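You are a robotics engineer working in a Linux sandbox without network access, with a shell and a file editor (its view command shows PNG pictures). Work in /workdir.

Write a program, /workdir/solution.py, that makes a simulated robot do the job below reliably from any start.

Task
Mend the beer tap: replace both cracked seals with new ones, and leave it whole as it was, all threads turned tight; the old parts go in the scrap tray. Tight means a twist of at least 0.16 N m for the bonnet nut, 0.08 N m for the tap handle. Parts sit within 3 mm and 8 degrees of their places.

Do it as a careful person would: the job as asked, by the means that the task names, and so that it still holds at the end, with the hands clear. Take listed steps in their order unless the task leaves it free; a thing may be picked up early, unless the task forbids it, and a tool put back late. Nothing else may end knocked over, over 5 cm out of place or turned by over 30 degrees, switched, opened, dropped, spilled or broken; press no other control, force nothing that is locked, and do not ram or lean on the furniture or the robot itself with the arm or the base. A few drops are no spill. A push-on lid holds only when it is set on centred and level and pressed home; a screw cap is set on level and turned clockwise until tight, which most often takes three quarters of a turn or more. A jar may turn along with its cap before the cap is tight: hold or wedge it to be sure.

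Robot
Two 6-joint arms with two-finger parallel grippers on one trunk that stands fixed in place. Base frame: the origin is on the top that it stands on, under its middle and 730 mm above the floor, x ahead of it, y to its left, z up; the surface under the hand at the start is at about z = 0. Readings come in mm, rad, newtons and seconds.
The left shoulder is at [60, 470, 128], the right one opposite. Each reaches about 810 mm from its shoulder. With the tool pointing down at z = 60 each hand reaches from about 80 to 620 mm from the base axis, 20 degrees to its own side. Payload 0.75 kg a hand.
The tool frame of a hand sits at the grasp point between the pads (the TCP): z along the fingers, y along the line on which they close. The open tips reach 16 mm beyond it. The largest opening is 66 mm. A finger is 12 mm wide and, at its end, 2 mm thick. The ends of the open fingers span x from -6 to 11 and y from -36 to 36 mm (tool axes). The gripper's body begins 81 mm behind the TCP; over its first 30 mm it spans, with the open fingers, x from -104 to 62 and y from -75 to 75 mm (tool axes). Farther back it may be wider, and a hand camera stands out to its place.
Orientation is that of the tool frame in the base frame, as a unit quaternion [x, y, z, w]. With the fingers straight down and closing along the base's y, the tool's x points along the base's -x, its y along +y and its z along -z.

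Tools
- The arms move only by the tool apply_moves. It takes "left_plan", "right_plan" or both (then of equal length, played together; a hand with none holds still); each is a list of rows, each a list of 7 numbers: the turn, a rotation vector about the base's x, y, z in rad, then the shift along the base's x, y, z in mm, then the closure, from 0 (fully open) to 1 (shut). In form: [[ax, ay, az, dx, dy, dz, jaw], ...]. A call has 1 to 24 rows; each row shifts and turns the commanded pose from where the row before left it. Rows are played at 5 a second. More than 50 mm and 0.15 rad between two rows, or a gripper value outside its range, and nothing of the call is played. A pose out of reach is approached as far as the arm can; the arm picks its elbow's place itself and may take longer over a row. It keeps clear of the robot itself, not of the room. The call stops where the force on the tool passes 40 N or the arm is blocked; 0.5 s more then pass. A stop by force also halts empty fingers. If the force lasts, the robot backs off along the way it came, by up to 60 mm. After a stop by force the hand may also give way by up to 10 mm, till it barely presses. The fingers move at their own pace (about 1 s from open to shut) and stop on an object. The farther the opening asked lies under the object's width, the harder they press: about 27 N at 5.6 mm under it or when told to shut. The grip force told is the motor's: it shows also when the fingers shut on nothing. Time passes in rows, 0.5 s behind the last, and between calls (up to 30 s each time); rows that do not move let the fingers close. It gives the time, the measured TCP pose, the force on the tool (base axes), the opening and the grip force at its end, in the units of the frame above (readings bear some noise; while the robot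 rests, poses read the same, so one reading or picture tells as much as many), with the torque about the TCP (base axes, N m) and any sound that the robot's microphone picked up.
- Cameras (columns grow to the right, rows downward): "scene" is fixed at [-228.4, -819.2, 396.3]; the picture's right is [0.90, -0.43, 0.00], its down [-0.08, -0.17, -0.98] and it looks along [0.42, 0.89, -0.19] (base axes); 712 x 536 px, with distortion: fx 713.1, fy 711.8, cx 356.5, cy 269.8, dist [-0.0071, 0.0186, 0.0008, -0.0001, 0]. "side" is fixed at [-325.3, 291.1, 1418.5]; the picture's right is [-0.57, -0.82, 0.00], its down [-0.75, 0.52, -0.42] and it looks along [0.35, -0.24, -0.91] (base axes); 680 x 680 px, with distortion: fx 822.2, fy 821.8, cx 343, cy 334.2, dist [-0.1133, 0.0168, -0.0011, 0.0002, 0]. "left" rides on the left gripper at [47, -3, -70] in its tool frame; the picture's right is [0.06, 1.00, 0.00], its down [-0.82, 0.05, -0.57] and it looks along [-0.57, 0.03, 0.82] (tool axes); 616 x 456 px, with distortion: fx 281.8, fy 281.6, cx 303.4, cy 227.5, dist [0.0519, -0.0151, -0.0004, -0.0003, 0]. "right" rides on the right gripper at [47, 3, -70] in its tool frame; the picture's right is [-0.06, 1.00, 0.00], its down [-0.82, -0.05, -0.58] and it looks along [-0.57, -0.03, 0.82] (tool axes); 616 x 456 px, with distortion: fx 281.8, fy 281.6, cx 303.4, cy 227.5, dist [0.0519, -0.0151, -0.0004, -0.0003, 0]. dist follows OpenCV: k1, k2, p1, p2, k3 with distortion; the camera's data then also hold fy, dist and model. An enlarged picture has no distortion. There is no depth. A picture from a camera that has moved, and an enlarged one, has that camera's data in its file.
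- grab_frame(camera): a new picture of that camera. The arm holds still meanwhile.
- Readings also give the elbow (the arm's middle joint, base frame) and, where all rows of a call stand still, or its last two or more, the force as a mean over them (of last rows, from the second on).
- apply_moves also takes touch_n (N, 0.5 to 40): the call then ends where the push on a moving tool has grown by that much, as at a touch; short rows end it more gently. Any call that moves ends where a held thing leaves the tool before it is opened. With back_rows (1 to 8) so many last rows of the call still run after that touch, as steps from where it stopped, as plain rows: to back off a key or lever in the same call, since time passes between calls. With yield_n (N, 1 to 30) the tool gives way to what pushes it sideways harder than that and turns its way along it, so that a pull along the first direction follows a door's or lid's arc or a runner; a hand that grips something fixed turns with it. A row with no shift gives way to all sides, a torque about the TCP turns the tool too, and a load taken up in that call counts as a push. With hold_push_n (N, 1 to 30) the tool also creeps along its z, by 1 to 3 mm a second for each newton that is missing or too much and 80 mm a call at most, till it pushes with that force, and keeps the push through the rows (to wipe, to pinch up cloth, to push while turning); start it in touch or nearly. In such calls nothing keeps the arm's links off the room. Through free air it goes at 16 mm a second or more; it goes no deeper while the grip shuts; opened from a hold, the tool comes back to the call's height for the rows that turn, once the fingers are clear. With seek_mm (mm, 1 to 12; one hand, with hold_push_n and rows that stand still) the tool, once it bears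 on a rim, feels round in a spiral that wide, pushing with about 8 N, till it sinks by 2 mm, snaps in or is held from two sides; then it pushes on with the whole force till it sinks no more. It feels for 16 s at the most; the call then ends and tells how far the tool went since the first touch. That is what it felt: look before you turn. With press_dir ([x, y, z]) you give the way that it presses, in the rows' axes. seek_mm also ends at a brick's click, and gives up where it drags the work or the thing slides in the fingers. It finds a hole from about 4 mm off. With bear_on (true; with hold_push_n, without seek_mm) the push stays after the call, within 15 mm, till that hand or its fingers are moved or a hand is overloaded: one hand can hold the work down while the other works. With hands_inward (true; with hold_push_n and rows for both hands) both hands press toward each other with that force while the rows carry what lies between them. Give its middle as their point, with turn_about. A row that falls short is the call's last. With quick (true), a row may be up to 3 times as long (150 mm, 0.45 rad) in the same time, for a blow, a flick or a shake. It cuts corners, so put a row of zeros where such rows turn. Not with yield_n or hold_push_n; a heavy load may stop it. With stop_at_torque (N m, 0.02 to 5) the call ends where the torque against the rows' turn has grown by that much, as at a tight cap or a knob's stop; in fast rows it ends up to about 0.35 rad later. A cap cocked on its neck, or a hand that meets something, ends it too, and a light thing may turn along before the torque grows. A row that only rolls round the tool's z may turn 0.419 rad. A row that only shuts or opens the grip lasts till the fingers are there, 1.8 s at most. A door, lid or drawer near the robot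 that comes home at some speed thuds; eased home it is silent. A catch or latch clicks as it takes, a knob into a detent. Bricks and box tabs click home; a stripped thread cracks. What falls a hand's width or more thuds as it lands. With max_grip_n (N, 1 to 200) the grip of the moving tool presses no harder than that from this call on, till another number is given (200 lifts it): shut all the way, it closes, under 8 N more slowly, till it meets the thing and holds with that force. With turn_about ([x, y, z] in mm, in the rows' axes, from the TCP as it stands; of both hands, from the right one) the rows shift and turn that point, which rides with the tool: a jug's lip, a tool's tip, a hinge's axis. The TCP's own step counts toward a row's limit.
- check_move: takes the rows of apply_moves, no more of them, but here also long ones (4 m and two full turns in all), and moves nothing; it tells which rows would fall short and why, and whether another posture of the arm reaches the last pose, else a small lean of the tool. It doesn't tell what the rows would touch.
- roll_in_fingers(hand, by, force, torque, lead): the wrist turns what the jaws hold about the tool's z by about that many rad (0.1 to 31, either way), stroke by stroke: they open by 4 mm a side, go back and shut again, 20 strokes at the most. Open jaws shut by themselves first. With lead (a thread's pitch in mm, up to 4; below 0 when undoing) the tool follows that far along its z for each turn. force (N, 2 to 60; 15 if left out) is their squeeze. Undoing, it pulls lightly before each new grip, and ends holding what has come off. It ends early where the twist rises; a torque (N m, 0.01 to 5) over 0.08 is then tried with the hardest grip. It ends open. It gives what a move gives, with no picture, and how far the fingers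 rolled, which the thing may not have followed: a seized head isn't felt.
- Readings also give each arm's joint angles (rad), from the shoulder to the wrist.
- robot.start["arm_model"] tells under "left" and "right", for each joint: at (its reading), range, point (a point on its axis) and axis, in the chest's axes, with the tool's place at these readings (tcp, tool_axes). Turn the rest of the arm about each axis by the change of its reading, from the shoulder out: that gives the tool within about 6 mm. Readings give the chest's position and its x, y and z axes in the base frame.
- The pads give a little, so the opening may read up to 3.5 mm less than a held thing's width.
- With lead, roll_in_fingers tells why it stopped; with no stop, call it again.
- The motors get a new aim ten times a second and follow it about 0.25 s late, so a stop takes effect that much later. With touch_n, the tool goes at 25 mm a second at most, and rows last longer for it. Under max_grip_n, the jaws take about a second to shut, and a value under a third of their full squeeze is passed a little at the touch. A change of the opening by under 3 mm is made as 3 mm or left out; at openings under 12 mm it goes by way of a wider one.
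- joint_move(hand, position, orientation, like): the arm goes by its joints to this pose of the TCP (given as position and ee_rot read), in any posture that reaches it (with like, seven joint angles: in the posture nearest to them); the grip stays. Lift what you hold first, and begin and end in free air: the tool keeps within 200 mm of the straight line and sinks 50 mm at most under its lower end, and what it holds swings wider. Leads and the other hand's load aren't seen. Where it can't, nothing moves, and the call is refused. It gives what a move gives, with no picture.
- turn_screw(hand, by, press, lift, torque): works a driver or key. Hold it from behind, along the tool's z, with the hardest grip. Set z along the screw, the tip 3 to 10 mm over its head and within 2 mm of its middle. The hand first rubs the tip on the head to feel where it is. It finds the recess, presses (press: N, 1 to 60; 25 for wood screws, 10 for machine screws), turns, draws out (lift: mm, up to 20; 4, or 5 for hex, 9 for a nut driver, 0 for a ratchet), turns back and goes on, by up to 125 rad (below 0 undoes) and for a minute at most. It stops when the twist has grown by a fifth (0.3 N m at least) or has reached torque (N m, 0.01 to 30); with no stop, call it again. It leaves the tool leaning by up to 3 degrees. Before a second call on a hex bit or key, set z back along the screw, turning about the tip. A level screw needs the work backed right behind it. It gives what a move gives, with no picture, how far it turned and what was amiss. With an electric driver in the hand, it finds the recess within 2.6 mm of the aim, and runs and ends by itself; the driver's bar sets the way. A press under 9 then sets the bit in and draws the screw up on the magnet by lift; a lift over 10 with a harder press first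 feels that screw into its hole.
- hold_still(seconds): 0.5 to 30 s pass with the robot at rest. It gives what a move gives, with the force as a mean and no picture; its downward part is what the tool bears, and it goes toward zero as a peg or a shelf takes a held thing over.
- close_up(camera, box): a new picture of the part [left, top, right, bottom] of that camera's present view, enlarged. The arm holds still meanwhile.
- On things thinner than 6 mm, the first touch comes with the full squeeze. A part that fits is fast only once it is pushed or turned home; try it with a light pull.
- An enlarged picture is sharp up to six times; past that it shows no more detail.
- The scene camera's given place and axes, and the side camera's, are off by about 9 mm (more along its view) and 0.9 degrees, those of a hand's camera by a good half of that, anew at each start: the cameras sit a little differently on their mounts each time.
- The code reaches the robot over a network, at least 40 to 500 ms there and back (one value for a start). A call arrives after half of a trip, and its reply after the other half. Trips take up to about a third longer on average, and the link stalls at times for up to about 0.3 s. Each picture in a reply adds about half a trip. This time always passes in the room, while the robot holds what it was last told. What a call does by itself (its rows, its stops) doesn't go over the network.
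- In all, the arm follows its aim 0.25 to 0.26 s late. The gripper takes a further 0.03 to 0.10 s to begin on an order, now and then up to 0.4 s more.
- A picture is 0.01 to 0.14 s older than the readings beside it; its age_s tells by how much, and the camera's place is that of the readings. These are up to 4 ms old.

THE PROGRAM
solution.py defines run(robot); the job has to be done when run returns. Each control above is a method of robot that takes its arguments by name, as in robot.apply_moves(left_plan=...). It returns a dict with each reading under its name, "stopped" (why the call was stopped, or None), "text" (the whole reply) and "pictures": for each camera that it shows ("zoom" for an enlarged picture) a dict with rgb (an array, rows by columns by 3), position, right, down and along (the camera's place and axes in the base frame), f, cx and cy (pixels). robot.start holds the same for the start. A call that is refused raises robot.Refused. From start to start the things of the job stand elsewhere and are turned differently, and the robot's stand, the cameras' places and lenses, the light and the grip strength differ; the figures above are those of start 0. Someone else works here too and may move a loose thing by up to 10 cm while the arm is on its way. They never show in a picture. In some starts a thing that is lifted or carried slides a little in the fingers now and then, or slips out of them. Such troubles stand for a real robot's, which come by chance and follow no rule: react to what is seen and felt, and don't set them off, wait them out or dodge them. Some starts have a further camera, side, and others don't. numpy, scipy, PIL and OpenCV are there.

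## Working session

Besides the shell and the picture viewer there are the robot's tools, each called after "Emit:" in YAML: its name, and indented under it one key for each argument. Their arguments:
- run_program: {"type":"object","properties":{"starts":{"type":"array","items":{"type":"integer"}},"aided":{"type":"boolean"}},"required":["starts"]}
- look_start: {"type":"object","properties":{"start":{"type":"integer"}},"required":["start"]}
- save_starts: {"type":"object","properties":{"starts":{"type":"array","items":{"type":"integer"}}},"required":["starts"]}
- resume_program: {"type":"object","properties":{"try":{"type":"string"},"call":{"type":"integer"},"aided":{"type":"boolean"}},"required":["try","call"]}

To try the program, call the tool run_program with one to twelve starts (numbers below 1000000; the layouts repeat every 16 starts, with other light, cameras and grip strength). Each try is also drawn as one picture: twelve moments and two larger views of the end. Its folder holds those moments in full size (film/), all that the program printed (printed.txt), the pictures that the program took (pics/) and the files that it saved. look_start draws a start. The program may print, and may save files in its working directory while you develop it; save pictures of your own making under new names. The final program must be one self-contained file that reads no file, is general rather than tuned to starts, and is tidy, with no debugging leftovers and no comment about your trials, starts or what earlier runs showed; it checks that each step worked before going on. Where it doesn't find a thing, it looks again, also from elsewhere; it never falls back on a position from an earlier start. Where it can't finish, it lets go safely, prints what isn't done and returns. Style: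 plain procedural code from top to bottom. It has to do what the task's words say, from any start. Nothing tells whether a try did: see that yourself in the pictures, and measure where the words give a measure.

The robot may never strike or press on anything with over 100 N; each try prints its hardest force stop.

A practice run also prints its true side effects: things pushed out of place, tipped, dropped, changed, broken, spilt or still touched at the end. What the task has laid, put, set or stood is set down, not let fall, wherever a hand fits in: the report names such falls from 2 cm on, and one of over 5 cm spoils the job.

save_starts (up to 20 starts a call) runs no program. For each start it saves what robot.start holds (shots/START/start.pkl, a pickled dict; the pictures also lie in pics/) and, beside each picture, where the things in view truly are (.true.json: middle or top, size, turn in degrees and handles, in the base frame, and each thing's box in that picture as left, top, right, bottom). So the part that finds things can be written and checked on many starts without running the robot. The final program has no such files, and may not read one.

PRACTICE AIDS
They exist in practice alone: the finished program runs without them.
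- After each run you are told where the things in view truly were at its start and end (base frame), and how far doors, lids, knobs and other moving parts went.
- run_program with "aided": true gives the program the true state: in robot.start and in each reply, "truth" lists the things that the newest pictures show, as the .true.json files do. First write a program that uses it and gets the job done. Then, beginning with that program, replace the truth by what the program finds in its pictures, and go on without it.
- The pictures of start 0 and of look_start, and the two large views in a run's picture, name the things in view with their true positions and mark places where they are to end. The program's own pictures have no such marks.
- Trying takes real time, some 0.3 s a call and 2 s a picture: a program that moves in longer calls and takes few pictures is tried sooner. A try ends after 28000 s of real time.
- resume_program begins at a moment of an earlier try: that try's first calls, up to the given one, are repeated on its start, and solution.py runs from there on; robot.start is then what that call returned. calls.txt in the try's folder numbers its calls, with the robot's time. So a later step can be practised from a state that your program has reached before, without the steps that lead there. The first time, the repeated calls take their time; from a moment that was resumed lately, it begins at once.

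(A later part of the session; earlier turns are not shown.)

```bash
cd /workdir && cat src/g_job.py
```

```text
# ---------------------------------------------------------------- looking for things
SWEEPS = (0, -1.3, 1.3)


def seat_of(job, part):
    return raised(job.tap.pose, part.seat)


def note_fitted(job, part, fitted):
    job.fitted = [other for other in job.fitted if other is not part] + [part] * fitted


def note_seated(job, part):
    part.pose = seat_of(job, part)
    note_fitted(job, part, True)


def is_seated(job, part):
    return part in job.fitted and norm(middle_of(part) - carry(seat_of(job, part), part.bounds[0].mean(0))) < 3 and tilt_of(part.pose) < 0.12


def is_scrapped(job, part):
    return box_distance(job.tray.blocks[0], carry(inv(job.tray.pose), middle_of(part) * [1, 1, 0])) <= 0 and middle_of(part)[2] < 25


def look_at(job, hand, part):
    """Correct the hand's pose by the tap, then the part's. Tells whether the part is about where it is thought to be."""
    sight_tap(job, hand)
    if part not in job.fitted:
        return sight_loose(job, hand, part)
    return sight_part(job, hand, part, play_of(0.06, 2)) if part.askew is None else sight_askew(job, hand, part)


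def inspect(job, part):
    """Go and look at a part with a free hand; at one on the tap, if need be, with both. Tells whether it is there."""
    point, fitted = carry(part.pose, part.hold * Z), part in job.fitted
    for hand in sorted(free_hands(job), key=lambda hand: norm(hand.shoulder - point)):
        pose = lookout(job, hand, point, [], [0]) if fitted else lookout(job, hand, point, [job.tap] + job.fitted)
        if pose is not None:
            open_jaws(job, hand, WIDEST)
            travel(job, hand, pose)
            seen = look_at(job, hand, part)
            if seen or not fitted:
                return seen
    return False


def sweep(job, yaw):
    """Views of the whole table from high above it."""
    views = []
    for hand in job.hands:
        for x in (50, 140, 230, 320):
            travel(job, hand, tool_pose([x, hand.side * 170, 335], hand.side * yaw))
            hand.calibrated = hand.calibrated or calibrate_camera(job, hand)
            views.append(shaded(take_view(job, hand), [hand.held] if hand.held else []))
    return views


def steady(job, views):
    """Correct the poses of views by the tap, where they show it."""
    for view in views:
        view.pose = frame(view.read[:3, 3] + view.hand.shift, view.hand.twist @ view.read[:3, :3]) @ view.hand.mount
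        if not correct_by_tap(job, view, 1.5):
            correct_by_tap(job, view, 4)
    return views


def try_spots(job, part, views):
    """Inspect the places where views show something like a loose part. Tells whether it was found."""
    for spot in spots_of(job, views, part)[:5]:
        note("   spot", spot)  # DEV
        part.pose = frame(spot * [1, 1, 0])
        if inspect(job, part):
            return True
    part.pose = NOWHERE
    return False


def find(job, part):
    """Look for a part where it was last, on the tap or off it, and then all over the table."""
    note("FIND", part.name)  # DEV
    last = middle_of(part)
    if is_placed(part):
        if norm(last[:2] - job.tap.pose[:2, 3]) < 25:
            note_seated(job, part)
            if inspect(job, part):
                return
        note_fitted(job, part, False)
        part.pose = frame([*last[:2], surface_at(job, last)])
        if inspect(job, part):
            return
    part.pose = NOWHERE
    for yaw in SWEEPS:
        views = steady(job, sweep(job, yaw))
        map_table(job, views)
        if try_spots(job, part, views):
            return
    raise Trouble(f"the {part.name} can't be found")


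def find_tray_again(job, hand):
    """Look down on the tray; if it isn't there any more, look all over the table."""
    for yaw in (None, *SWEEPS):
        if yaw is not None:
            map_table(job, steady(job, sweep(job, yaw)))
        pose = lookout(job, hand, job.tray.pose[:3, 3] + 90 * Z, []) if is_placed(job.tray) else None
        if pose is not None:
            travel(job, hand, pose)
            view = take_view(job, hand)
            seen = find_tray([view])
            note("   tray", seen is not None and seen[:3, 3] - job.tray.pose[:3, 3]); keep(view, "tray", job.tray, seen)  # DEV
            if seen is not None:
                job.tray.pose = seen
                return
    raise Trouble("the scrap tray can't be found")


def survey(job, _):
    """Find the tap, what stands around it, and both new seals."""
    for yaw in SWEEPS:
        views = sweep(job, yaw)
        if all(hand.calibrated for hand in job.hands) and find_tap(job, views):
            break
    else:
        raise Trouble("the tap can't be found")
    for part in job.fitted:
        part.pose = seat_of(job, part)
    map_table(job, steady(job, views))
    for seal in job.new:
        if not try_spots(job, seal, views):
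            find(job, seal)
    note("SURVEY", job.tap.pose[:3, 3], np.degrees(heading(job.tap.pose)), [s.pose[:2, 3].round() for s in job.new])  # DEV


# ---------------------------------------------------------------- taking and placing
def approach(job, hand, part, gap, plan):
    """Bring the open fingers just over a part, by sight. plan() gives the tool's pose in the part's frame, and its cost. Returns where that is."""
    open_jaws(job, hand, max(gap, 50))
    for _ in range(4):
        grip, cost = plan()
        if np.isinf(cost):
            raise Trouble(f"the {hand.name} hand can't get at the {part.name}")
        rise = max(outline_points(part)[:, 2].max() + 30 - (part.pose @ grip)[2, 3], 35)
        note("   grip", cost, np.degrees(np.r_[lean_and_yaw(hand, part.pose @ grip)]))  # DEV
        job.last_grip = part.pose @ grip
        travel(job, hand, raised(part.pose @ grip, rise))
        before = part.pose
        if not look_at(job, hand, part):
            raise Trouble(f"the {part.name} isn't where it was")
        if norm(part.pose[:3, 3] - before[:3, 3]) < 6 and norm(part.pose[:3, 2] - before[:3, 2]) < 0.12:
            part.pose = frame(part.pose[:3, 3], rot(turn_between(before[:3, 2], part.pose[:3, 2])) @ before[:3, :3])
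            break
    else:
        raise Trouble(f"the {part.name} can't be made out")
    open_jaws(job, hand, gap)
    steer(job, hand, [raised(part.pose @ grip, rise)], 15)
    settle(job, hand, raised(part.pose @ grip, 10), part.pad[2], 2)
    if part in job.fitted:
        sight_tap(job, hand)
    sight_part(job, hand, part, play_of(0.02, 1.5))
    return part.pose @ grip


def take(job, hand, part, goals, leans):
    """Grip a part so that it can be brought to one of the goals."""
    note("TAKE", hand.name, part.name)  # DEV
    pose = approach(job, hand, part, opening_for(part), lambda: best_grip(job, hand, part, goals, leans))
    settle(job, hand, pose, part.pad[2])
    if part in job.old + job.new:
        pinch(job, hand, part, pose)
    else:
        shut_jaws(job, hand)
    note("   gap", hand.gap)  # DEV
    if not part.width - 6.5 < hand.gap < part.width + 2:
        raise Trouble(f"the fingers missed the {part.name}")
    clasp(hand, part)


def nudge(job, ring):
    """Shift a ring that can't be gripped as it is, with one closing finger: push it over, or draw it by its bore out of a narrow place.

    The finger then goes back a little, so that a drawn ring that has tipped lies flat again and doesn't cling to it.
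    """
    hand = min(free_hands(job), key=lambda hand: best_nudge(job, hand, ring)[1])
    note("HOOK", hand.name, is_tipped(ring))  # DEV
    start = approach(job, hand, ring, WIDEST, lambda: best_nudge(job, hand, ring))
    if best_hand(job, free_hands(job), ring, [], LEANS)[1] < HARD - 5:
        return
    lower(job, hand, start, ring.pad[2], 10, 0, np.inf)
    for gap in (22, 28) if is_tipped(ring) else (6, 24, 18):
        open_jaws(job, hand, gap)
    end = middle_of(ring) + DRAW * unit((start[:3, 3] - middle_of(ring)) @ start[:3, 1] * start[:3, 1])
    ring.pose = frame([*end[:2], surface_at(job, end)])
    steer(job, hand, [raised(start, 50)], 10)
    open_jaws(job, hand, WIDEST)
    if not look_at(job, hand, ring):
        raise Trouble(f"the {ring.name} hasn't followed the finger")


def check_held(job, hand):
    """Make sure that the held part is still in the fingers. Tells whether it was seen there, not just felt."""
    part = hand.held
    if hand.gap > part.width - 7:
        if sight_held(job, hand, 30) or sight_held(job, hand, 80):
            return True
        if squeeze_felt(job, hand) > 0.8:
            return False
    hand.held = None
    raise Trouble(f"the {part.name} isn't in the fingers")


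def lift(job, hand):
    """Lift the held part clear of where it sat."""
    part = hand.held
    height = hand.read[2, 3]
    if steer(job, hand, [raised(true_pose(hand), rise_for(job, part, part.pose) + SLACK)], 10) and hand.read[2, 3] < height + 15:
        raise Trouble(f"the {part.name} doesn't come free")
    note_fitted(job, part, False)
    check_held(job, hand)


def let_go(job, hand, part):
    open_jaws(job, hand, part.width + 12)
    here = true_pose(hand)
    steer(job, hand, [raised(here, max(outline_points(part)[:, 2].max() + 30 - here[2, 3], 25) + SLACK)], 15)


def bring_over(job, hand, goal, higher=0):
    """Carry the held part over its goal, and look at it and at the tap. Tells whether both were seen."""
    for _ in range(3):
        above = raised(goal, rise_for(job, hand.held, goal) + higher) @ hand.grip
        travel(job, hand, above)
        settle(job, hand, above, within=2.5)
        grip, seen = hand.grip, check_held(job, hand)
        if np.isinf(pose_costs(job, hand, hand.held, [goal @ hand.grip], 20, hand.held.width + 12)[0]):
            raise Trouble(f"the {hand.held.name} sits badly in the fingers")
        if norm(rotvec(grip[:3, :3].T @ hand.grip[:3, :3])) < 0.08:
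            return sight_tap(job, hand) and seen
    return False


def foot_in(hand):
    """How far along the tool's z the lowest end of the held part lies."""
    return carry(inv(hand.grip), hand.held.bounds[0][0, 2] * Z)[2]


def lower(job, hand, target, tip, height, force, slack):
    """Line the tool up at a height over a pose, and lower it till it bears with force or, without one, is there.

    Where it catches more than slack above that pose, it is moved round in a small circle or two. Tells whether it got down.
    """
    settle(job, hand, raised(target, height), tip, 0.5 if height > 8 else 1.5)
    free, catches = hand.push, []
    while height > -18:
        above, load = true_pose(hand)[2, 3] - target[2, 3], hand.push - free
        note("   down", height, carry(true_pose(hand), tip * Z) - carry(target, tip * Z), load)  # DEV
        if above < slack and (load > (force or 4) or not force and above < 0.7):
            return True
        if above < slack or load < 3:
            height -= 3 if above > 5 else 1.5
            steer(job, hand, [raised(target, height)], 4)
            continue
        catches.append(above)
        radius = 1 + sum(abs(catch - above) < 2 for catch in catches)
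        if radius > 3:
            break
        steer(job, hand, [frame([radius * np.cos(a), radius * np.sin(a), height]) @ target for a in np.arange(14) * 0.5] + [raised(target, height)])
    return False


def line_up(job, hand, goal):
    if not any(bring_over(job, hand, goal, higher) for higher in (0, 12, 25)):
        raise Trouble(f"the {hand.held.name} can't be lined up with the tap")


def insert(job, hand, goal, height, force):
    """Bring the held part down on the tap from a height over its goal. If it catches, it is lifted and tried a little to one side."""
    for aside in ((0, 0), (0.7, 0), (-0.7, 0), (0, 1), (0, -1), (1.4, 0), (-1.4, 0)):
        if lower(job, hand, frame(job.tap.pose[:3, :2] @ aside) @ goal @ hand.grip, foot_in(hand), height, force, 4.5):
            return
        lift(job, hand)
        line_up(job, hand, goal)
    raise Trouble(f"the {hand.held.name} doesn't go down into its place")


def stand_on(job, hand, spots):
    """Lower the held part, upright, on one of these spots. One that is gripped very low stays just above it."""
    part = hand.held
    tips = carry(hand.grip, np.vstack([finger_points(opening_for(part), side) for side in (-1, 1)]))
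    drop = max(4 - tips[:, 2].min(), 0)
    goal = best_goal(job, hand, (raised(spot, drop) for spot in spots))
    note("SET DOWN", hand.name, hand.held.name, goal[:3, 3], drop)  # DEV
    bring_over(job, hand, goal)
    lower(job, hand, goal @ hand.grip, foot_in(hand), 8, 0 if drop else 4, np.inf)


def hold_over(job, hand, spots):
    """Lower the held seal to just above the best of these spots, as level as the way it hangs in the fingers allows."""
    seal = hand.held
    middle = carry(inv(hand.grip), seal.bounds[0].mean(0))
    ways = list(product(islice(spots, 12), SPINS[::2], np.radians([0, 20, -20])))
    poses = [frame(spot[:3, 3] + 9 * Z, grip_on(seal, spin, lean)[:3, :3]) @ frame(-middle) for spot, spin, lean in ways]
    costs = pose_costs(job, hand, seal, poses, 45) + [8 * tilt_of(T @ inv(hand.grip)) for T in poses]
    if np.all(np.isinf(costs)):
        raise Trouble(f"there is no room to put the {seal.name} down")
    pose, floor = poses[costs.argmin()], ways[costs.argmin()][0][2, 3]
    note("HOLD OVER", hand.name, seal.name, pose[:3, 3], costs.min(), np.degrees(np.r_[lean_and_yaw(hand, pose)]))  # DEV
    travel(job, hand, raised(pose, 45))
    check_held(job, hand)
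    pose = raised(pose, max(floor + 3 - lowest_point(seal, pose @ inv(hand.grip))[2], -1))
    lower(job, hand, pose, seal.pad[2], 8, 0, np.inf)


def set_down(job, hand, spots):
    """Put the held part down on the table or in the tray, and look at it."""
    part = hand.held
    if part in job.old + job.new:
        hold_over(job, hand, spots)
    else:
        stand_on(job, hand, spots)
    part.pose = frame([*middle_of(part)[:2], surface_at(job, middle_of(part))])
    let_go(job, hand, part)
    if not look_at(job, hand, part):
        raise Trouble(f"the {part.name} isn't where it was put")


def put_aside(job, hand):
    set_down(job, hand, islice(free_spots(job, hand.held, [hand], job.tap.pose[:3, 3] + hand.side * 60 * Y), 60))


def free_hands(job):
    return [hand for hand in job.hands if not hand.held]


def best_hand(job, hands, part, goals, leans):
    """Which of these hands can best bring a part to one of its goals, and at what cost."""
    return min(((hand, best_grip(job, hand, part, goals, leans)[1] + 0.3 * hand.side) for hand in hands), key=lambda choice: choice[1])


def make_ready(job, hands, part, goals, leans):
    """See to it that one of these hands can bring a part to one of its goals. Returns that hand.

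    If need be, the part is first nudged, stood up, or moved to where both hands reach it.
    """
    for attempt in range(5):
        hand, cost = best_hand(job, hands, part, goals, leans)
        note("   ready?", hand.name, cost)  # DEV
        if cost < HARD + 10 * attempt or part in job.fitted and cost < np.inf:
            return hand
        spots = list(islice(free_spots(job, part, hands[-1:] + free_hands(job), (job.tap.pose[:3, 3] + part.pose[:3, 3]) / 2), 8))
        ways = STEEP if is_tipped(part) else LEANS
        helper, cost = best_hand(job, free_hands(job), part, spots[:1], ways)
        if part in job.old + job.new and part not in job.fitted and (cost > HARD + 10 * attempt or is_tipped(part)):
            nudge(job, part)
        else:
            take(job, helper, part, spots[:1], ways)
            lift(job, helper)
            set_down(job, helper, spots)
    raise Trouble(f"there is no way to get at the {part.name}")


def fetch(job, hands, part, goals, leans):
    """Pick a part up with the hand that can best bring it to one of its goals. Returns that hand."""
    hand = make_ready(job, hands, part, goals, leans)
    take(job, hand, part, goals, leans)
    lift(job, hand)
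    return hand


# ---------------------------------------------------------------- threads
STROKE, STROKE_RISE = 5.6, 1.2
TWIST_MARGIN = 0.15  # N m, for the wrist's friction and the noise of its reading


def roll(job, hand, angle, step=0.4, **options):
    """Turn the tool about its own axis, clockwise from above if angle is positive."""
    n = int(abs(angle) / step) + 1
    return play(job, hand, [hand.aim @ frame(R=rot(angle * (i + 1) / n * Z)) for i in range(n)], **options)


def roll_to(job, hand, wrist, **options):
    return roll(job, hand, wrist - joints_for(hand, hand.aim)[5], **options)


def regrip(job, hand, part, wrist, height):
    """Let go of a part that stands about this high on its thread, roll the wrist back and grip it again."""
    open_jaws(job, hand, part.width + 10)
    part.pose = raised(seat_of(job, part), np.clip(height, 0, part.thread))
    roll_to(job, hand, wrist)
    sunk = part.pose[2, 3] + part.hold - true_pose(hand)[2, 3]
    if abs(sunk) > 2:
        play(job, hand, [raised(hand.aim, 15), raised(hand.aim, 15), raised(hand.aim, 0.7 * sunk)])
    note("   regrip", sunk, part.pose[2, 3] + part.hold - true_pose(hand)[2, 3], true_pose(hand)[:2, 3] - part.pose[:2, 3])  # DEV
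    shut_jaws(job, hand)
    clasp(hand, part)


def comes_off(job, hand):
    """Pull at the held part. If its thread holds, the hand goes back."""
    aim, height = hand.aim, hand.read[2, 3]
    for pull in (8, 10, 12, 15, 18, 21, 25):
        stopped = play(job, hand, [raised(aim, pull)] * 3)
        note("   pull", pull, hand.read[2, 3] - height, hand.push, hand.gap)  # DEV
        if hand.read[2, 3] - height > 7:
            return True
        if stopped or hand.push < -15:
            break
    play(job, hand, [aim] * 2)
    return False


def turn_tight(job, hand, part):
    """One clockwise stroke. Returns the twist that the part has borne at the end of its thread, or 0 if it is not there yet."""
    if not roll_to(job, hand, STROKE / 2 - 0.2, step=0.3, stop_at_torque=part.tight):
        return 0.0
    twists = []
    for _ in range(6):
        roll(job, hand, 0.06)
        twists.append(hand.moment)
    note("   twists", np.array(twists) * 100)  # DEV
    return np.median(twists[-3:])


def ease_back(job, hand):
    """Tightening the handle has sprung the lever past the end of its play: turn both back to the middle of it."""
    start, back = hand.read, 0.045 + 0.42 * np.clip(hand.moment, 0.2, 0.55)
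    for _ in range(14):
        roll(job, hand, -0.04)
        note("   ease", back, rotvec(hand.read[:3, :3] @ start[:3, :3].T)[2], hand.moment)  # DEV
        if rotvec(hand.read[:3, :3] @ start[:3, :3].T)[2] > back:
            break


# ---------------------------------------------------------------- the steps
def unscrew(job, part):
    if part not in job.fitted:
        return
    hand, _ = best_hand(job, job.hands, part, [], UPRIGHT)
    take(job, hand, part, [], UPRIGHT)
    for stroke in range(12):
        if comes_off(job, hand):
            break
        regrip(job, hand, part, STROKE / 2, stroke * STROKE_RISE)
        roll_to(job, hand, -STROKE / 2, **({"stop_at_torque": 0.45} if stroke else {}))
    else:
        raise Trouble(f"the {part.name} doesn't come off")
    roll_to(job, hand, joints_for(hand, hand.aim)[0])
    lift(job, hand)
    put_aside(job, hand)


def scrap(job, seal):
    hand = job.hands[1]
    if is_scrapped(job, seal):
        return
    find_tray_again(job, hand)
    fetch(job, [hand], seal, [], LEANS)
    set_down(job, hand, tray_spots(job))
    find_tray_again(job, hand)
    if not is_scrapped(job, seal):
        raise Trouble(f"the {seal.name} isn't in the tray")


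def lay_ready(job, seal):
    """Choose the seal that goes under the lever, one that the lever hems in if there is such, and see to it that the right hand can get it."""
    left, right = job.hands
    other, seat = job.new[1], [seat_of(job, seal)]
    hemmed_in = [best_hand(job, job.hands, spare, seat, LEANS)[1] > HARD for spare in job.new]
    lever_pose, job.lever.pose = job.lever.pose, NOWHERE
    costs = [best_grip(job, right, spare, seat, LEANS)[1] for spare in job.new]
    job.lever.pose = lever_pose
    note("   right costs", costs, hemmed_in)  # DEV
    if min(costs) > HARD:
        costs = [100 + best_grip(job, left, spare, [], LEANS)[1] for spare in job.new]
    first = np.argmin([cost - HARD * (cost <= HARD and stuck) for cost, stuck in zip(costs, hemmed_in)])
    if first:
        seal.pose, other.pose = other.pose, seal.pose
    if costs[first] > HARD:
        make_ready(job, [right], seal, seat, LEANS)


def draw_lever(job, lever):
    left = job.hands[0]
    if lever in job.fitted:
        take(job, left, lever, [], LEANS)
        lift(job, left)
    park(job, left)


def leave_in_seat(job, hand, part):
    """Let go of a part on the tap and look at it."""
    note_seated(job, part)
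    let_go(job, hand, part)
    if not look_at(job, hand, part):
        raise Trouble(f"the {part.name} isn't on the tap")


def put_seal_on(job, seal, height):
    hand = fetch(job, free_hands(job), seal, [seat_of(job, seal)], LEANS)
    goal = best_goal(job, hand, [seat_of(job, seal)])
    line_up(job, hand, goal)
    insert(job, hand, goal, height, 0)
    leave_in_seat(job, hand, seal)


def push_to_middle(job, hand, part, way):
    """Centre a part on the tap: close the fingers lightly round the neck's axis, as nearly along this way as they can."""
    poses = [seat_of(job, part) @ grip_on(part, spin, 0) for spin in SPINS]
    astray = np.array([norm(np.cross(T[:3, 1], way)) for T in poses])
    pose = poses[np.argmin(pose_costs(job, hand, part, poses, 0) + 20 * astray)]
    note("CENTRE", np.degrees(lean_and_yaw(hand, pose)[1]), way)  # DEV
    open_jaws(job, hand, opening_for(part))
    travel(job, hand, raised(pose, 20))
    settle(job, hand, raised(pose, 10), part.pad[2], 2)
    sight_tap(job, hand)
    settle(job, hand, pose, part.pad[2], 0.8)
    open_jaws(job, hand, part.width - 1)
    leave_in_seat(job, hand, part)


def fit_lower_seal(job, seal):
    """The seal tends to perch on the spigot, and drops round it when it is centred crosswise to the last grip."""
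    if seal not in job.fitted:
        put_seal_on(job, seal, 9)
    hand = free_hands(job)[-1]
    for _ in range(4):
        push_to_middle(job, hand, seal, np.cross(true_pose(hand)[:3, 1], Z))
        if is_seated(job, seal):
            return
    raise Trouble(f"the {seal.name} doesn't drop into its seat")


def fit_upper_seal(job, seal):
    if not is_seated(job, seal):
        put_seal_on(job, seal, 44)
    if not is_seated(job, seal):
        raise Trouble(f"the {seal.name} isn't in its seat")


def fit_lever(job, lever):
    goal, seal = seat_of(job, lever), job.new[0]
    if not is_seated(job, lever):
        hand = next((hand for hand in job.hands if hand.held is lever), None) or fetch(job, job.hands, lever, [goal], LEANS)
        line_up(job, hand, goal)
        if not sight_askew(job, hand, seal):
            find(job, seal)
            fit_lower_seal(job, seal)
            line_up(job, hand, goal)
        note_seated(job, seal)
        insert(job, hand, goal, 31, 3)
        leave_in_seat(job, hand, lever)
    if not is_seated(job, lever):
        raise Trouble("the lever isn't in its seat")


def screw_on(job, part):
    goal = raised(seat_of(job, part), part.thread)
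    if part in job.fitted:
        hand, _ = best_hand(job, job.hands, part, [], UPRIGHT)
        take(job, hand, part, [], UPRIGHT)
        regrip(job, hand, part, -STROKE / 2, part.thread)
    else:
        hand = fetch(job, job.hands, part, [goal], UPRIGHT)
        goal = goal @ frame(R=rot((joints_for(hand, as_read(hand, goal @ hand.grip))[5] + STROKE / 2) * Z))
        line_up(job, hand, goal)
        insert(job, hand, goal, 34 if part is job.nut else 11, 5)
    for stroke in range(10):
        twist = turn_tight(job, hand, part)
        if twist > part.tight + TWIST_MARGIN:
            break
        if stroke == 0 and comes_off(job, hand):
            raise Trouble(f"the {part.name} doesn't catch its thread")
        note_fitted(job, part, True)
        regrip(job, hand, part, -STROKE / 2, part.thread - (stroke + 1) * STROKE_RISE)
    else:
        raise Trouble(f"the {part.name} doesn't get tight")
    if part is job.handle:
        ease_back(job, hand)
    leave_in_seat(job, hand, part)
    if part.pose[2, 3] > part.seat + 3:
        unscrew(job, part)
        raise Trouble(f"the {part.name} got tight short of its seat")
    print(f"The {part.name} is tight, with a twist of {twist:.2f} N m.")


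def straighten(job, handle):
    """The lever rocks a little, so that screwing can leave the handle leaning."""
    hand, _ = best_hand(job, job.hands, handle, [], UPRIGHT)
    for _ in range(5):
        lean = (middle_of(handle) - job.tap.pose[:3, 3]) * [1, 1, 0]
        note("   lean", lean)  # DEV
        if norm(lean) < 1.2:
            break
        push_to_middle(job, hand, handle, unit(lean))
    if not is_seated(job, handle):
        raise Trouble("the tap handle doesn't stand upright")


# ---------------------------------------------------------------- the job
def begin(robot):
    job = SimpleNamespace(robot=robot, hands=[make_hand(robot, "left", 1), make_hand(robot, "right", -1)], robot_body=make_robot(),
                          tap=make_tap(NOWHERE), leaflet=make_leaflet(), tray=make_tray(), block=make_block(),
                          handle=make_handle(), nut=make_nut(), lever=make_lever(), last_grip=NOWHERE, failed=[])
    job.old = [make_seal("lower cracked seal", DARK, NECK_TOP), make_seal("upper cracked seal", DARK, NECK_TOP + 20)]
    job.new = [make_seal("lower new seal", RED, NECK_TOP), make_seal("upper new seal", RED, NECK_TOP + 20)]
    job.fitted = [job.handle, job.nut, job.lever] + job.old
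    job.parts = job.fitted + job.new
    take_readings(job, robot.start)
    for hand in job.hands:
        swing_to(job, hand, tool_pose([200, hand.side * 380, 340], 0))
        hand.parked = True
    return job


def steps_of(job):
    return [("find the tap and the new seals", survey, None),
            ("unscrew the tap handle", unscrew, job.handle),
            ("unscrew the bonnet nut", unscrew, job.nut),
            ("scrap the upper cracked seal", scrap, job.old[1]),
            ("lay a new seal ready", lay_ready, job.new[0]),
            ("draw the lever out", draw_lever, job.lever),
            ("scrap the lower cracked seal", scrap, job.old[0]),
            ("fit the lower new seal", fit_lower_seal, job.new[0]),
            ("put the lever back", fit_lever, job.lever),
            ("fit the upper new seal", fit_upper_seal, job.new[1]),
            ("screw the bonnet nut tight", screw_on, job.nut),
            ("screw the tap handle tight", screw_on, job.handle),
            ("stand the tap handle upright", straighten, job.handle)]


def back_off(job, hand):
    """Open a hand where it stands, and raise it."""
    open_jaws(job, hand, hand.gap + 12)
    steer(job, hand, [raised(true_pose(hand), np.clip(300 - hand.read[2, 3], 0, 50))], 15)


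def recover(job, part):
    """After a mishap, get the hands clear, and find out where the part in work is."""
    for hand in job.hands:
        if hand.held in job.fitted or not hand.held and not hand.parked:
            back_off(job, hand)
        elif part and hand.held is part:
            lift(job, hand)
            if part is not job.lever:
                put_aside(job, hand)
            return
    if part:
        find(job, part)


def persist(job, step, part):
    """Do a step, and after a mishap do it again, if possible with another grip."""
    for attempt in range(6):
        try:
            if attempt:
                recover(job, part)
            return step(job, part)
        except (Trouble, job.robot.Refused) as trouble:
            note("TROUBLE", trouble)  # DEV
            print(f"Mishap: {trouble}.")
            job.failed.append(job.last_grip)
            last = trouble
    raise last


def give_up(job):
    """Put down what the hands carry, and take them away."""
    for hand in job.hands:
        try:
            if hand.held and hand.held not in job.fitted:
                lift(job, hand)
                put_aside(job, hand)
        except (Trouble, job.robot.Refused) as trouble:
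            print(f"Mishap: {trouble}.")
        back_off(job, hand)


def run(robot):
    job = begin(robot)
    to_do = steps_of(job)
    try:
        while to_do:
            persist(job, *to_do[0][1:])
            to_do.pop(0)
        for hand in job.hands:
            park(job, hand)
        print("The tap is mended.")
    except Exception as trouble:
        print(f"Stopped: {trouble}. Not done: {', '.join(name for name, _, _ in to_do) or 'take the hands away'}.")
        give_up(job)
```

```bash
cd /workdir && cat src/f_plan.py src/b_things.py
```

```text
# ---------------------------------------------------------------- planning
SPINS = np.radians(np.arange(0, 360, 15))
UPRIGHT, LEANS, STEEP = (0,), np.radians([0, 8, -8, 16, -16, 24, -24, 32, -32]), np.radians([45, -45, 35, -35, 55, -55, 65, -65])
DRAW = 24  # how far a closing finger draws a ring
HARD = 22  # the cost from which a grip is better avoided


def clearance(job, hand, poses, gap, skip=(), load=np.zeros((0, 3))):
    """How near the gripper, at each of these poses and with the points load in it, comes to anything."""
    body = np.vstack([gripper_points(gap), load])
    points = np.array([carry(T, body) for T in poses])
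    nearest = 5 * points[..., 2].min(1)
    others = [make_gripper(true_pose(other)) for other in job.hands if other is not hand and other.held and other.parked]
    for thing in [job.tap, job.leaflet, job.tray, job.block, job.robot_body] + job.parts + others:
        if thing not in skip:
            local = carry(inv(thing.pose), points)
            nearest = np.min([nearest] + [box_distance(box, local).min(1) for box in thing.bounds], 0)
    return nearest


def grip_on(part, spin, lean):
    """The tool's pose in a part's frame, spun about the part's axis and leant about the line on which the fingers close."""
    return frame(part.hold * Z, rot(spin * Z) @ rot(lean * Y) @ np.diag([-1.0, 1, -1])) @ frame(-np.array(part.pad))


def is_tipped(part):
    return tilt_of(part.pose) > 0.9


def opening_for(part):
    return part.width + 16


def pose_costs(job, hand, part, poses, rise, gap=None):
    """How unfit each tool pose is for working on a part from rise mm above: infinite if out of reach or blocked."""
    costs = np.full(len(poses), np.inf)
    fit = [i for i, T in enumerate(poses) if in_reach(hand, T) and in_reach(hand, raised(T, rise))]
    if fit:
        room = np.min([clearance(job, hand, [raised(poses[i], h) for i in fit], gap or opening_for(part), [part]) for h in (0, 15, rise)], 0)
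        for i, free in zip(fit, room):
            elbow = joints_for(hand, as_read(hand, raised(poses[i], rise + 2 * SLACK)))[2]
            lean, yaw = lean_and_yaw(hand, poses[i])
            if free > 2.5:
                failures = sum(norm(T[:3, 3] - poses[i][:3, 3]) < 10 and norm(rotvec(T[:3, :3].T @ poses[i][:3, :3])) < 0.2 for T in job.failed)
                strain = 8 * max(0.7 - elbow, 0) + 20 * max(elbow - 2.35, 0)
                costs[i] = 30 / min(free, 15) + strain + 7 * norm(lean) + 0.3 * abs(wrap(yaw)) + 4 * failures
    return costs


def rise_for(job, part, pose):
    """How far a part at this pose has to be lifted to come clear."""
    if norm(pose[:2, 3] - job.tap.pose[:2, 3]) > 10:
        return 45
    tops = [outline_points(thing)[:, 2].max() for thing in [job.tap] + job.fitted if thing is not part]
    return max(max(tops) - pose[2, 3] - part.bounds[0][0, 2] + 18, 35)


def is_screened(things, eye, point):
    ray = np.linspace(point, eye, 60)[5:] + 8 * np.array([X, -X, Y, -Y])[:, None]
    return any(is_inside(thing, ray).any() for thing in things)


def best_grip(job, hand, part, goals, leans):
    """The grip that keeps a part in sight and suits both where it lies and, spun as need be, one of its goals. Returns it with its cost.

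    The lever is best gripped in line with its blade, which has the least room that way: it can't swivel across the pads.
    """
    best, screens = (None, np.inf), [thing for thing in [job.tap] + job.parts if thing is not part and part not in job.fitted]
    for lean in leans:
        grips = [grip_on(part, spin, lean) for spin in SPINS]
        costs = pose_costs(job, hand, part, [part.pose @ grip for grip in grips], rise_for(job, part, part.pose))
        costs += 6 * np.abs(np.cos(SPINS)) * (part is job.lever)
        for i in np.flatnonzero(costs < best[1]):
            costs[i] += 25 * is_screened(screens, (raised(part.pose @ grips[i], 35) @ hand.mount)[:3, 3], middle_of(part) + 5 * Z)
        if goals and costs.min() < best[1]:
            costs += pose_costs(job, hand, part, [goal @ grip for goal in goals for grip in grips], rise_for(job, part, goals[0])).min()
        if costs.min() < best[1]:
            best = grips[costs.argmin()], costs.min()
    return best


def best_nudge(job, hand, ring):
    """The tool's pose in a ring's frame from which one closing finger can best shift it to where there is room, and the cost.

    That finger stands in the bore of a lying ring, and before the top of one that stands on its rim.
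    """
    if is_tipped(ring):
        spins = np.arctan2(ring.pose[1, 2], ring.pose[0, 2]) + np.radians([90, -90, 75, -75, 105, -105])
        level, aside, drawn = frame(middle_of(ring) + 2 * Z), WIDEST / 2 - 14, 0
    else:
        spins, level, aside, drawn = SPINS, frame(middle_of(ring) - Z), WIDEST / 2 + 1, DRAW
    ways = [(level @ grip_on(ring, spin, lean), side * Y) for spin, lean, side in product(spins, LEANS[:7], (-1, 1))]
    costs = sum(pose_costs(job, hand, ring, [T @ frame(far * way) for T, way in ways], 45, WIDEST) for far in (aside, aside + drawn)) / 2
    T, way = ways[costs.argmin()]
    return inv(ring.pose) @ T @ frame(aside * way), costs.min()


def best_goal(job, hand, goals):
    """The first goal at which the hand can well put the held part, or else the best, spun about its axis to suit the hand."""
    best = None, np.inf
    for goal in goals:
        spun = [goal @ frame(R=rot(spin * Z)) for spin in SPINS]
        costs = pose_costs(job, hand, hand.held, [T @ hand.grip for T in spun], rise_for(job, hand.held, goal))
        if costs.min() < best[1]:
            best = spun[costs.argmin()], costs.min()
        if best[1] < 5 + 7 * tilt_of(hand.grip @ frame(R=rot(np.pi * X))):
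            break
    if best[0] is None:
        raise Trouble(f"there is no way to bring the {hand.held.name} to its place")
    return best[0]


def lookout(job, hand, point, screens, asides=(0, 45)):
    """A clear pose near a point from which a hand's camera sees it past all of the screens; or None."""
    outward = np.cross(unit([*(point[:2] - hand.shoulder[:2]), 0]), Z)
    for lean, further, aside in sorted(product((0, 0.35, 0.7), (0, 50, 100, 150), asides), key=lambda way: np.dot(way, [200, 1, 1])):
        poses = [tool_pose(point, yaw, lean * outward) @ frame([-aside, 0, -60 - further]) for yaw in sorted(wrap(SPINS[::2]), key=abs)]
        poses = [T for T in poses if in_reach(hand, T, 0.5)]
        for T, room in zip(poses, clearance(job, hand, poses, WIDEST) if poses else ()):
            if room > 15 and not is_screened(screens, (T @ hand.mount)[:3, 3], point):
                return T
    return None


def free_spots(job, part, hands, near):
    """Poses on bare table at which each of these hands has room to work on a part: near a point, but not beside a cramped seal."""
    cells, bare = TABLE[::4, ::4].reshape(-1, 3), job.bare[::4, ::4].ravel()
    room = np.min([bare + 20, norm(cells - job.tap.pose[:3, 3]) - 50, cells[:, 0] - 55], 0)
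    for thing in [job.tap, job.leaflet, job.tray, job.block] + [other for other in job.parts if other is not part]:
        distance = np.min([box_distance(box, carry(inv(thing.pose), cells + 10 * Z)) for box in thing.bounds], 0)
        room = np.minimum(room, distance - 12 * (thing in job.parts or thing is job.leaflet))
    cramped = [seal for seal in job.new if seal is not part and seal not in job.fitted and norm(middle_of(seal) - job.tap.pose[:3, 3]) < 120]
    crowding = sum(np.maximum(160 - norm(cells - middle_of(seal)), 0) for seal in cramped)
    order = np.argsort(norm(cells[:, :2] - near[:2]) - 4 * np.minimum(room, 60) + 3 * crowding)
    for cell in cells[order[room[order] > 42]]:
        poses = [frame(cell) @ grip_on(part, spin, 0) for spin in SPINS[::2]]
        if all(pose_costs(job, hand, part, poses, 45).min() < 7 for hand in hands):
            yield frame(cell)


def tray_spots(job):
    return [job.tray.pose @ frame([x, y, 4]) for y in (0, 12, -12) for x in (19, -19, 32, -32)
            if all(norm(carry(job.tray.pose, [x, y, 9]) - middle_of(part)) > 33 for part in job.parts)]


def routes(hand, here, target):
    """Ways from one pose to another, as the corners between them: ever higher, and ever wider around the mast, turning early or late."""
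    for bulge in (None, 50 * X, 100 * X, 60 * hand.side * Y, 150 * X, 120 * hand.side * Y):
        for height in np.arange(min(here[2, 3], target[2, 3]), 370, 15):
            a, b = (raised(end, max(height - end[2, 3], 0)) for end in (here, target))
            if bulge is None:
                yield [a, b]
            else:
                t = np.clip(a[1, 3] / (a[1, 3] - b[1, 3] + 1e-9), 0.2, 0.8) if bulge[0] else 0.5
                yield from ([a, frame(a[:3, 3] + t * (b[:3, 3] - a[:3, 3]) + bulge, end[:3, :3]), b] for end in (b, a))


def travel(job, hand, target):
    """Go up, across and down to a pose, no higher than it takes to stay clear. The other hand makes way first."""
    for other in job.hands:
        if other is not hand and not other.parked:
            park(job, other)
    here, best = true_pose(hand), None
    load = carry(inv(here), outline_points(hand.held)) if hand.held else np.zeros((0, 3))
    for route in routes(hand, here, target):
        poses = route[:1] + [T for a, b in zip(route, route[1:]) for T in poses_between(hand, a, b, 15)]
        places = np.array(poses)[:, :2, 3]
        enough = np.minimum(20, 2.5 + 0.3 * np.minimum(norm(places - places[0]), norm(places - places[-1])))
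        spare = clearance(job, hand, [raised(T, -SLACK) for T in poses], hand.gap, [hand.held], load) - enough
        merit = min(spare.min(), 0) - 100 * np.mean([not in_reach(hand, T, 0.25) for T in poses])
        if best is None or merit > best[0] + 1:
            best = merit, route
        if merit > -1:
            break
    route = best[1]
    note("   travel", hand.name, target[:3, 3], "via", np.array(route)[:, 2, 3], "merit", best[0])  # DEV
    hand.parked = False
    straight_up = raised(sent_pose(hand), route[0][2, 3] - here[2, 3])
    stopped = steer(job, hand, [straight_up, straight_up] + route[1:] + [route[-1], target])
    if stopped:
        raise Trouble(f"the {hand.name} arm was stopped on its way: {stopped}")


def park(job, hand):
    travel(job, hand, tool_pose([230, hand.side * 360, 200], 0))
    hand.parked = True


# ---------------------------------------------------------------- the things and their edges
ANY, GREY, SHINY, DARK, RED = range(5)
NO = None
NECK_TOP = 88.5
NOWHERE = frame(-2000 * Z)


def line(a, b, out, kind, n):
    """Edge samples as rows: point, tangent, direction away from the thing, kind."""
    a, b = np.array(a, float), np.array(b, float)
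    t = (np.arange(n)[:, None] + 0.5) / n
    return np.hstack([a + t * (b - a), np.tile([*unit(b - a), *out, kind], (n, 1))])


def circle(centre, radius, kind, n, sign=1):
    a = (np.arange(n) + 0.5) * 2 * np.pi / n
    radial = np.column_stack([np.cos(a), np.sin(a), 0 * a])
    return np.column_stack([centre + radius * radial, np.cross(Z, radial), sign * radial, np.full(n, kind)])


def rectangle(x0, x1, y, z, kind, step):
    nx, ny = int((x1 - x0) / step) + 2, int(2 * y / step) + 2
    return np.vstack([line((x0, -y, z), (x1, -y, z), -Y, kind, nx), line((x0, y, z), (x1, y, z), Y, kind, nx),
                      line((x0, -y, z), (x0, y, z), -X, kind, ny), line((x1, -y, z), (x1, y, z), X, kind, ny)])


def carry_edges(T, edges):
    return np.hstack([carry(T, edges[:, :3]), edges[:, 3:6] @ T[:3, :3].T, edges[:, 6:9] @ T[:3, :3].T, edges[:, 9:]])


def lathe_edges(profile, eye):
    """Rims and outlines of a turned shape. Profile rows, outside up and inside down: radius, height, kind of rim, kind of outline."""
    rows = [np.zeros((0, 10))]
    top = max(range(len(profile)), key=lambda i: profile[i][1])
    for i, (r, z, rim, outline) in enumerate(profile):
        if rim is not None:
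            rows.append(circle(z * Z, r, rim, int(16 + 2.5 * r), 1 if i <= top else -1))
        if outline is not None:
            r2, z2 = profile[i + 1][:2]
            spread = np.arccos(np.clip((r + (r2 - r) / (z2 - z) * (eye[2] - z)) / norm(eye[:2]), -1, 1))
            for a in np.arctan2(eye[1], eye[0]) + np.array([-spread, spread]) if spread else ():
                radial = np.array([np.cos(a), np.sin(a), 0])
                rows.append(line(r * radial + z * Z, r2 * radial + z2 * Z, radial, outline, int(1 + abs(z2 - z) / 2)))
    return np.vstack(rows)


def in_lathe(profile, points):
    r, z = norm(points[..., :2]), points[..., 2]
    inside = np.zeros(r.shape, bool)
    for a, b in zip(profile, profile[1:] + profile[:1]):
        if a[1] != b[1]:
            inside ^= ((a[1] > z) != (b[1] > z)) & (r < a[0] + (z - a[1]) * (b[0] - a[0]) / (b[1] - a[1]))
    return inside


def box_distance(box, points):
    beyond = np.maximum(box[0] - points, points - box[1])
    return norm(np.maximum(beyond, 0)) + np.minimum(beyond.max(-1), 0)


def corners(box):
    return np.array([[x, y, z] for x in box[:, 0] for y in box[:, 1] for z in box[:, 2]])


class Thing(SimpleNamespace):
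    """A record that equals only itself."""
    __eq__, __ne__ = object.__eq__, object.__ne__


def make(name, pose, lathes=(), blocks=(), lines=np.zeros((0, 10)), **facts):
    """A thing of turned shapes (profile, pose), blocks (lowest and highest corner) and further edges."""
    blocks = [np.array(block, float) for block in blocks]
    bounds = list(blocks)
    for profile, T in lathes:
        r, z = np.array([row[:2] for row in profile]).T
        ends = carry(T, corners(np.array([[-r.max(), -r.max(), z.min()], [r.max(), r.max(), z.max()]])))
        bounds.append(np.array([ends.min(0), ends.max(0)]))
    return Thing(name=name, pose=pose, lathes=lathes, blocks=blocks, lines=lines, bounds=bounds, **facts)


def make_tap(pose):
    """Plate, bracket and body. Its frame: on the table under the neck, x toward the bracket."""
    body = [(0, -55, NO, NO), (19.75, -55, NO, NO), (19.75, -53, NO, ANY), (19.75, -37, NO, NO), (12.4, -37, NO, ANY), (12.4, -20, NO, NO),
            (14.9, -14, NO, ANY), (14.9, 25.8, NO, ANY), (8.9, 34, NO, NO), (0, 34, NO, NO)]
    neck = [(0, 55, NO, NO), (13.5, 55, NO, NO), (13.5, 70, NO, ANY), (13.5, NECK_TOP, ANY, NO), (7.2, NECK_TOP, NO, NO), (7.2, 92.5, NO, NO),
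            (6.2, 92.5, ANY, NO), (6.2, 70, NO, NO), (0, 70, NO, NO)]
    screws = [circle(np.array([x, y, 7.7]), 3.8, ANY, 12) for x in (-22, 71.8) for y in (-46.9, 46.9)]
    return make("tap", pose, [(body, frame(54 * Z, rot(-np.pi / 2 * Y))), (neck, frame())],
                [[(-35, -59, 0), (85, 59, 5.5)], [(56.4, -28.6, 0), (62.6, 28.6, 82.8)], [(-66, -9, 15), (-38, 9, 64)]],
                np.vstack([rectangle(-35.5, 85.2, 59.8, 6.2, GREY, 4), rectangle(55.9, 63.1, 29.1, 83.3, ANY, 2.5), *screws]))


def make_part(name, profile, askew=None, least_share=0.55, **facts):
    """A turned part, its frame at the middle of the face it rests on. On the tap that face is seat mm above the table.

    It is gripped hold mm above that face, where it is width wide, by the point pad of the tool.
    Loose, it may lie at any of its tilts; on the tap it may stand askew. It counts as seen where least_share of its edges are found.
    """
    return make(name, NOWHERE, [(profile, frame())], soft=facts["looks"] == RED, askew=askew, least_share=least_share, **facts)


def make_handle():
    dome = [(7.7 + 6.7 * np.cos(a), 62.6 + 6.7 * np.sin(a), NO, DARK) for a in np.radians([-5, 2, 8, 14, *range(18, 56, 2), 64, 74])]
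    profile = [(0, 0, NO, NO), (10.45, 0, ANY, ANY), (10.45, 11.4, ANY, NO), (9.83, 11.41, NO, DARK), *dome, (7.6, 69.3, NO, NO), (0, 69.3, NO, NO)]
    return make_part("tap handle", profile, looks=DARK, tilts=(0, 1.5), seat=140.7, hold=57, pad=(0, 0, 0), width=27.5,
                     thread=5.5, tight=0.08, askew=frame(1.5 * X, rot(0.04 * Y)))


def make_nut():
    profile = [(18.88, 0, ANY, ANY), (18.88, 34.4, ANY, NO), (13.84, 39.4, ANY, NO), (5.62, 39.4, ANY, NO), (5.62, 0, NO, NO)]
    return make_part("bonnet nut", profile, looks=SHINY, tilts=(0, np.pi / 2, np.pi), seat=84.1, hold=27, pad=(0, 0, 0), width=37.8,
                     thread=4.6, tight=0.16)


def make_lever():
    profile = [(0, -27, NO, NO), (2.4, -27, NO, NO), (2.4, 0, NO, NO), (9.9, 0, SHINY, NO), (11.5, 2.7, SHINY, SHINY), (11.5, 7.3, SHINY, NO),
               (9.9, 10, ANY, NO), (7, 10, NO, NO), (7, 14, NO, NO), (4, 18.3, NO, ANY), (4, 48.8, NO, NO), (2.9, 50, ANY, NO), (0, 50, NO, NO)]
    return make_part("lever", profile, looks=SHINY, tilts=(1.35, 1.75), seat=NECK_TOP + 10, hold=40, pad=(1.5, 0, 0), width=8)


def make_seal(name, kind, seat):
    bore = RED if kind == RED else NO
    profile = [(12.4, 0.6, kind, kind), (12.4, 9.4, kind, NO), (11.8, 10, NO, NO), (8.8, 10, NO, NO), (8.0, 9.4, bore, NO), (8.0, 0.6, bore, NO)]
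    perched_on_spigot = frame([1.5, 0, 2.6], rot(0.23 * Y)) if seat == NECK_TOP else None
    return make_part(name, profile, looks=kind, tilts=(0, 0.55, np.pi / 2), seat=seat, hold=4.5, pad=(2.9, 0, 15), width=25,
                     askew=perched_on_spigot, least_share=0.35)


def make_tray():
    walls = [[(-65, -50, 0), (-62, 50, 25)], [(62, -50, 0), (65, 50, 25)], [(-65, -50, 0), (65, -47, 25)], [(-65, 47, 0), (65, 50, 25)]]
    return make("scrap tray", NOWHERE, blocks=[[(-65, -50, 0), (65, 50, 0.5)]] + walls)


def make_block():
    return make("spares block", NOWHERE, blocks=[[(-60, -33, 0), (60, 33, 15)], [(-38, -8, 0), (38, 8, 28)]])


def make_leaflet():
    """Its frame: at the middle of its lower edge, x into its face, z up along the face."""
    return make("leaflet", NOWHERE, blocks=[[(0, -212, 0), (120, 212, 330)]])


def make_robot():
    """The camera mast and the feet of the arms."""
    mast = [[(-45, -45, 0), (45, 45, 50)], [(-36, -36, 0), (36, 36, 110)], [(-150, -25, 0), (15, 25, 500)]]
    foot = np.array([[(-45, -104, 0), (165, 104, 14)], [(0, -60, 0), (120, 60, 160)], [(-150, -55, 0), (0, 55, 85)]])
    return make("robot", frame(), blocks=[*mast, *(foot + 470 * Y), *(foot - 470 * Y)])


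def make_gripper(pose):
    return make("gripper", pose, blocks=[[(-31, -56, -80), (31, 56, 16)], [(-112, -78, -260), (72, 78, -70)]])


def finger_edges(gap):
    """The edges of both fingers that a hand's own camera sees, in the tool frame."""
    edges = []
    for side in (-1, 1):
        near, far, outer, heel, far_heel = (np.array([[7.4, -0.07, 16.05], [-1.96, -0.04, 15.8], [7.86, 1.66, 16], [13.8, 14.9, -14],
                                                      [-12.82, 2.96, -14]]) + Y * gap / 2) * [1, side, 1]
        edges += [line(near + 0.1 * (far - near), far + 0.1 * (near - far), Z, DARK, 16), line(outer + 0.04 * (heel - outer), heel, X, DARK, 30),
                  line(far + 0.04 * (far_heel - far), far_heel, -side * Y, DARK, 30)]
    return np.vstack(edges)


def finger_points(gap, side):
    """Points on one finger's surface, from its tip to near its root, in the tool frame."""
    sections = np.array([[16, -2, 8, 0, 2], [-14, -13.5, 14, 0, 15], [-45, -31, 29, 0, 23], [-62, -28, 26, 0, 23]])
    points = []
    for z in (16, 10, 3, -5, -14, -24, -34, -45, -62):
        x0, x1, y0, y1 = (np.interp(-z, -sections[:, 0], column) for column in sections.T[1:])
        points += [(x, side * (gap / 2 + y), z) for x in (x0, (x0 + x1) / 2, x1) for y in (y0, y1)]
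    return np.array(points)


def gripper_points(gap):
    """Points on the fingers, the rail, both cameras and the wrist, in the tool frame."""
    def lattice(xs, ys, zs):
        return np.array([(x, y, z) for x in xs for y in ys for z in zs], float)
    return np.vstack([finger_points(gap, 1), finger_points(gap, -1),
                      lattice((-33, 0, 33), (-78, -52, -26, 26, 52, 78), (-80, -112)), lattice((45, 72), (-12, 12), (-70, -96)),
                      lattice((-55, -84, -112), (-22, 0, 22), (-105, -150)), lattice((-40, 40), (-40, 40), (-150, -200))])
```

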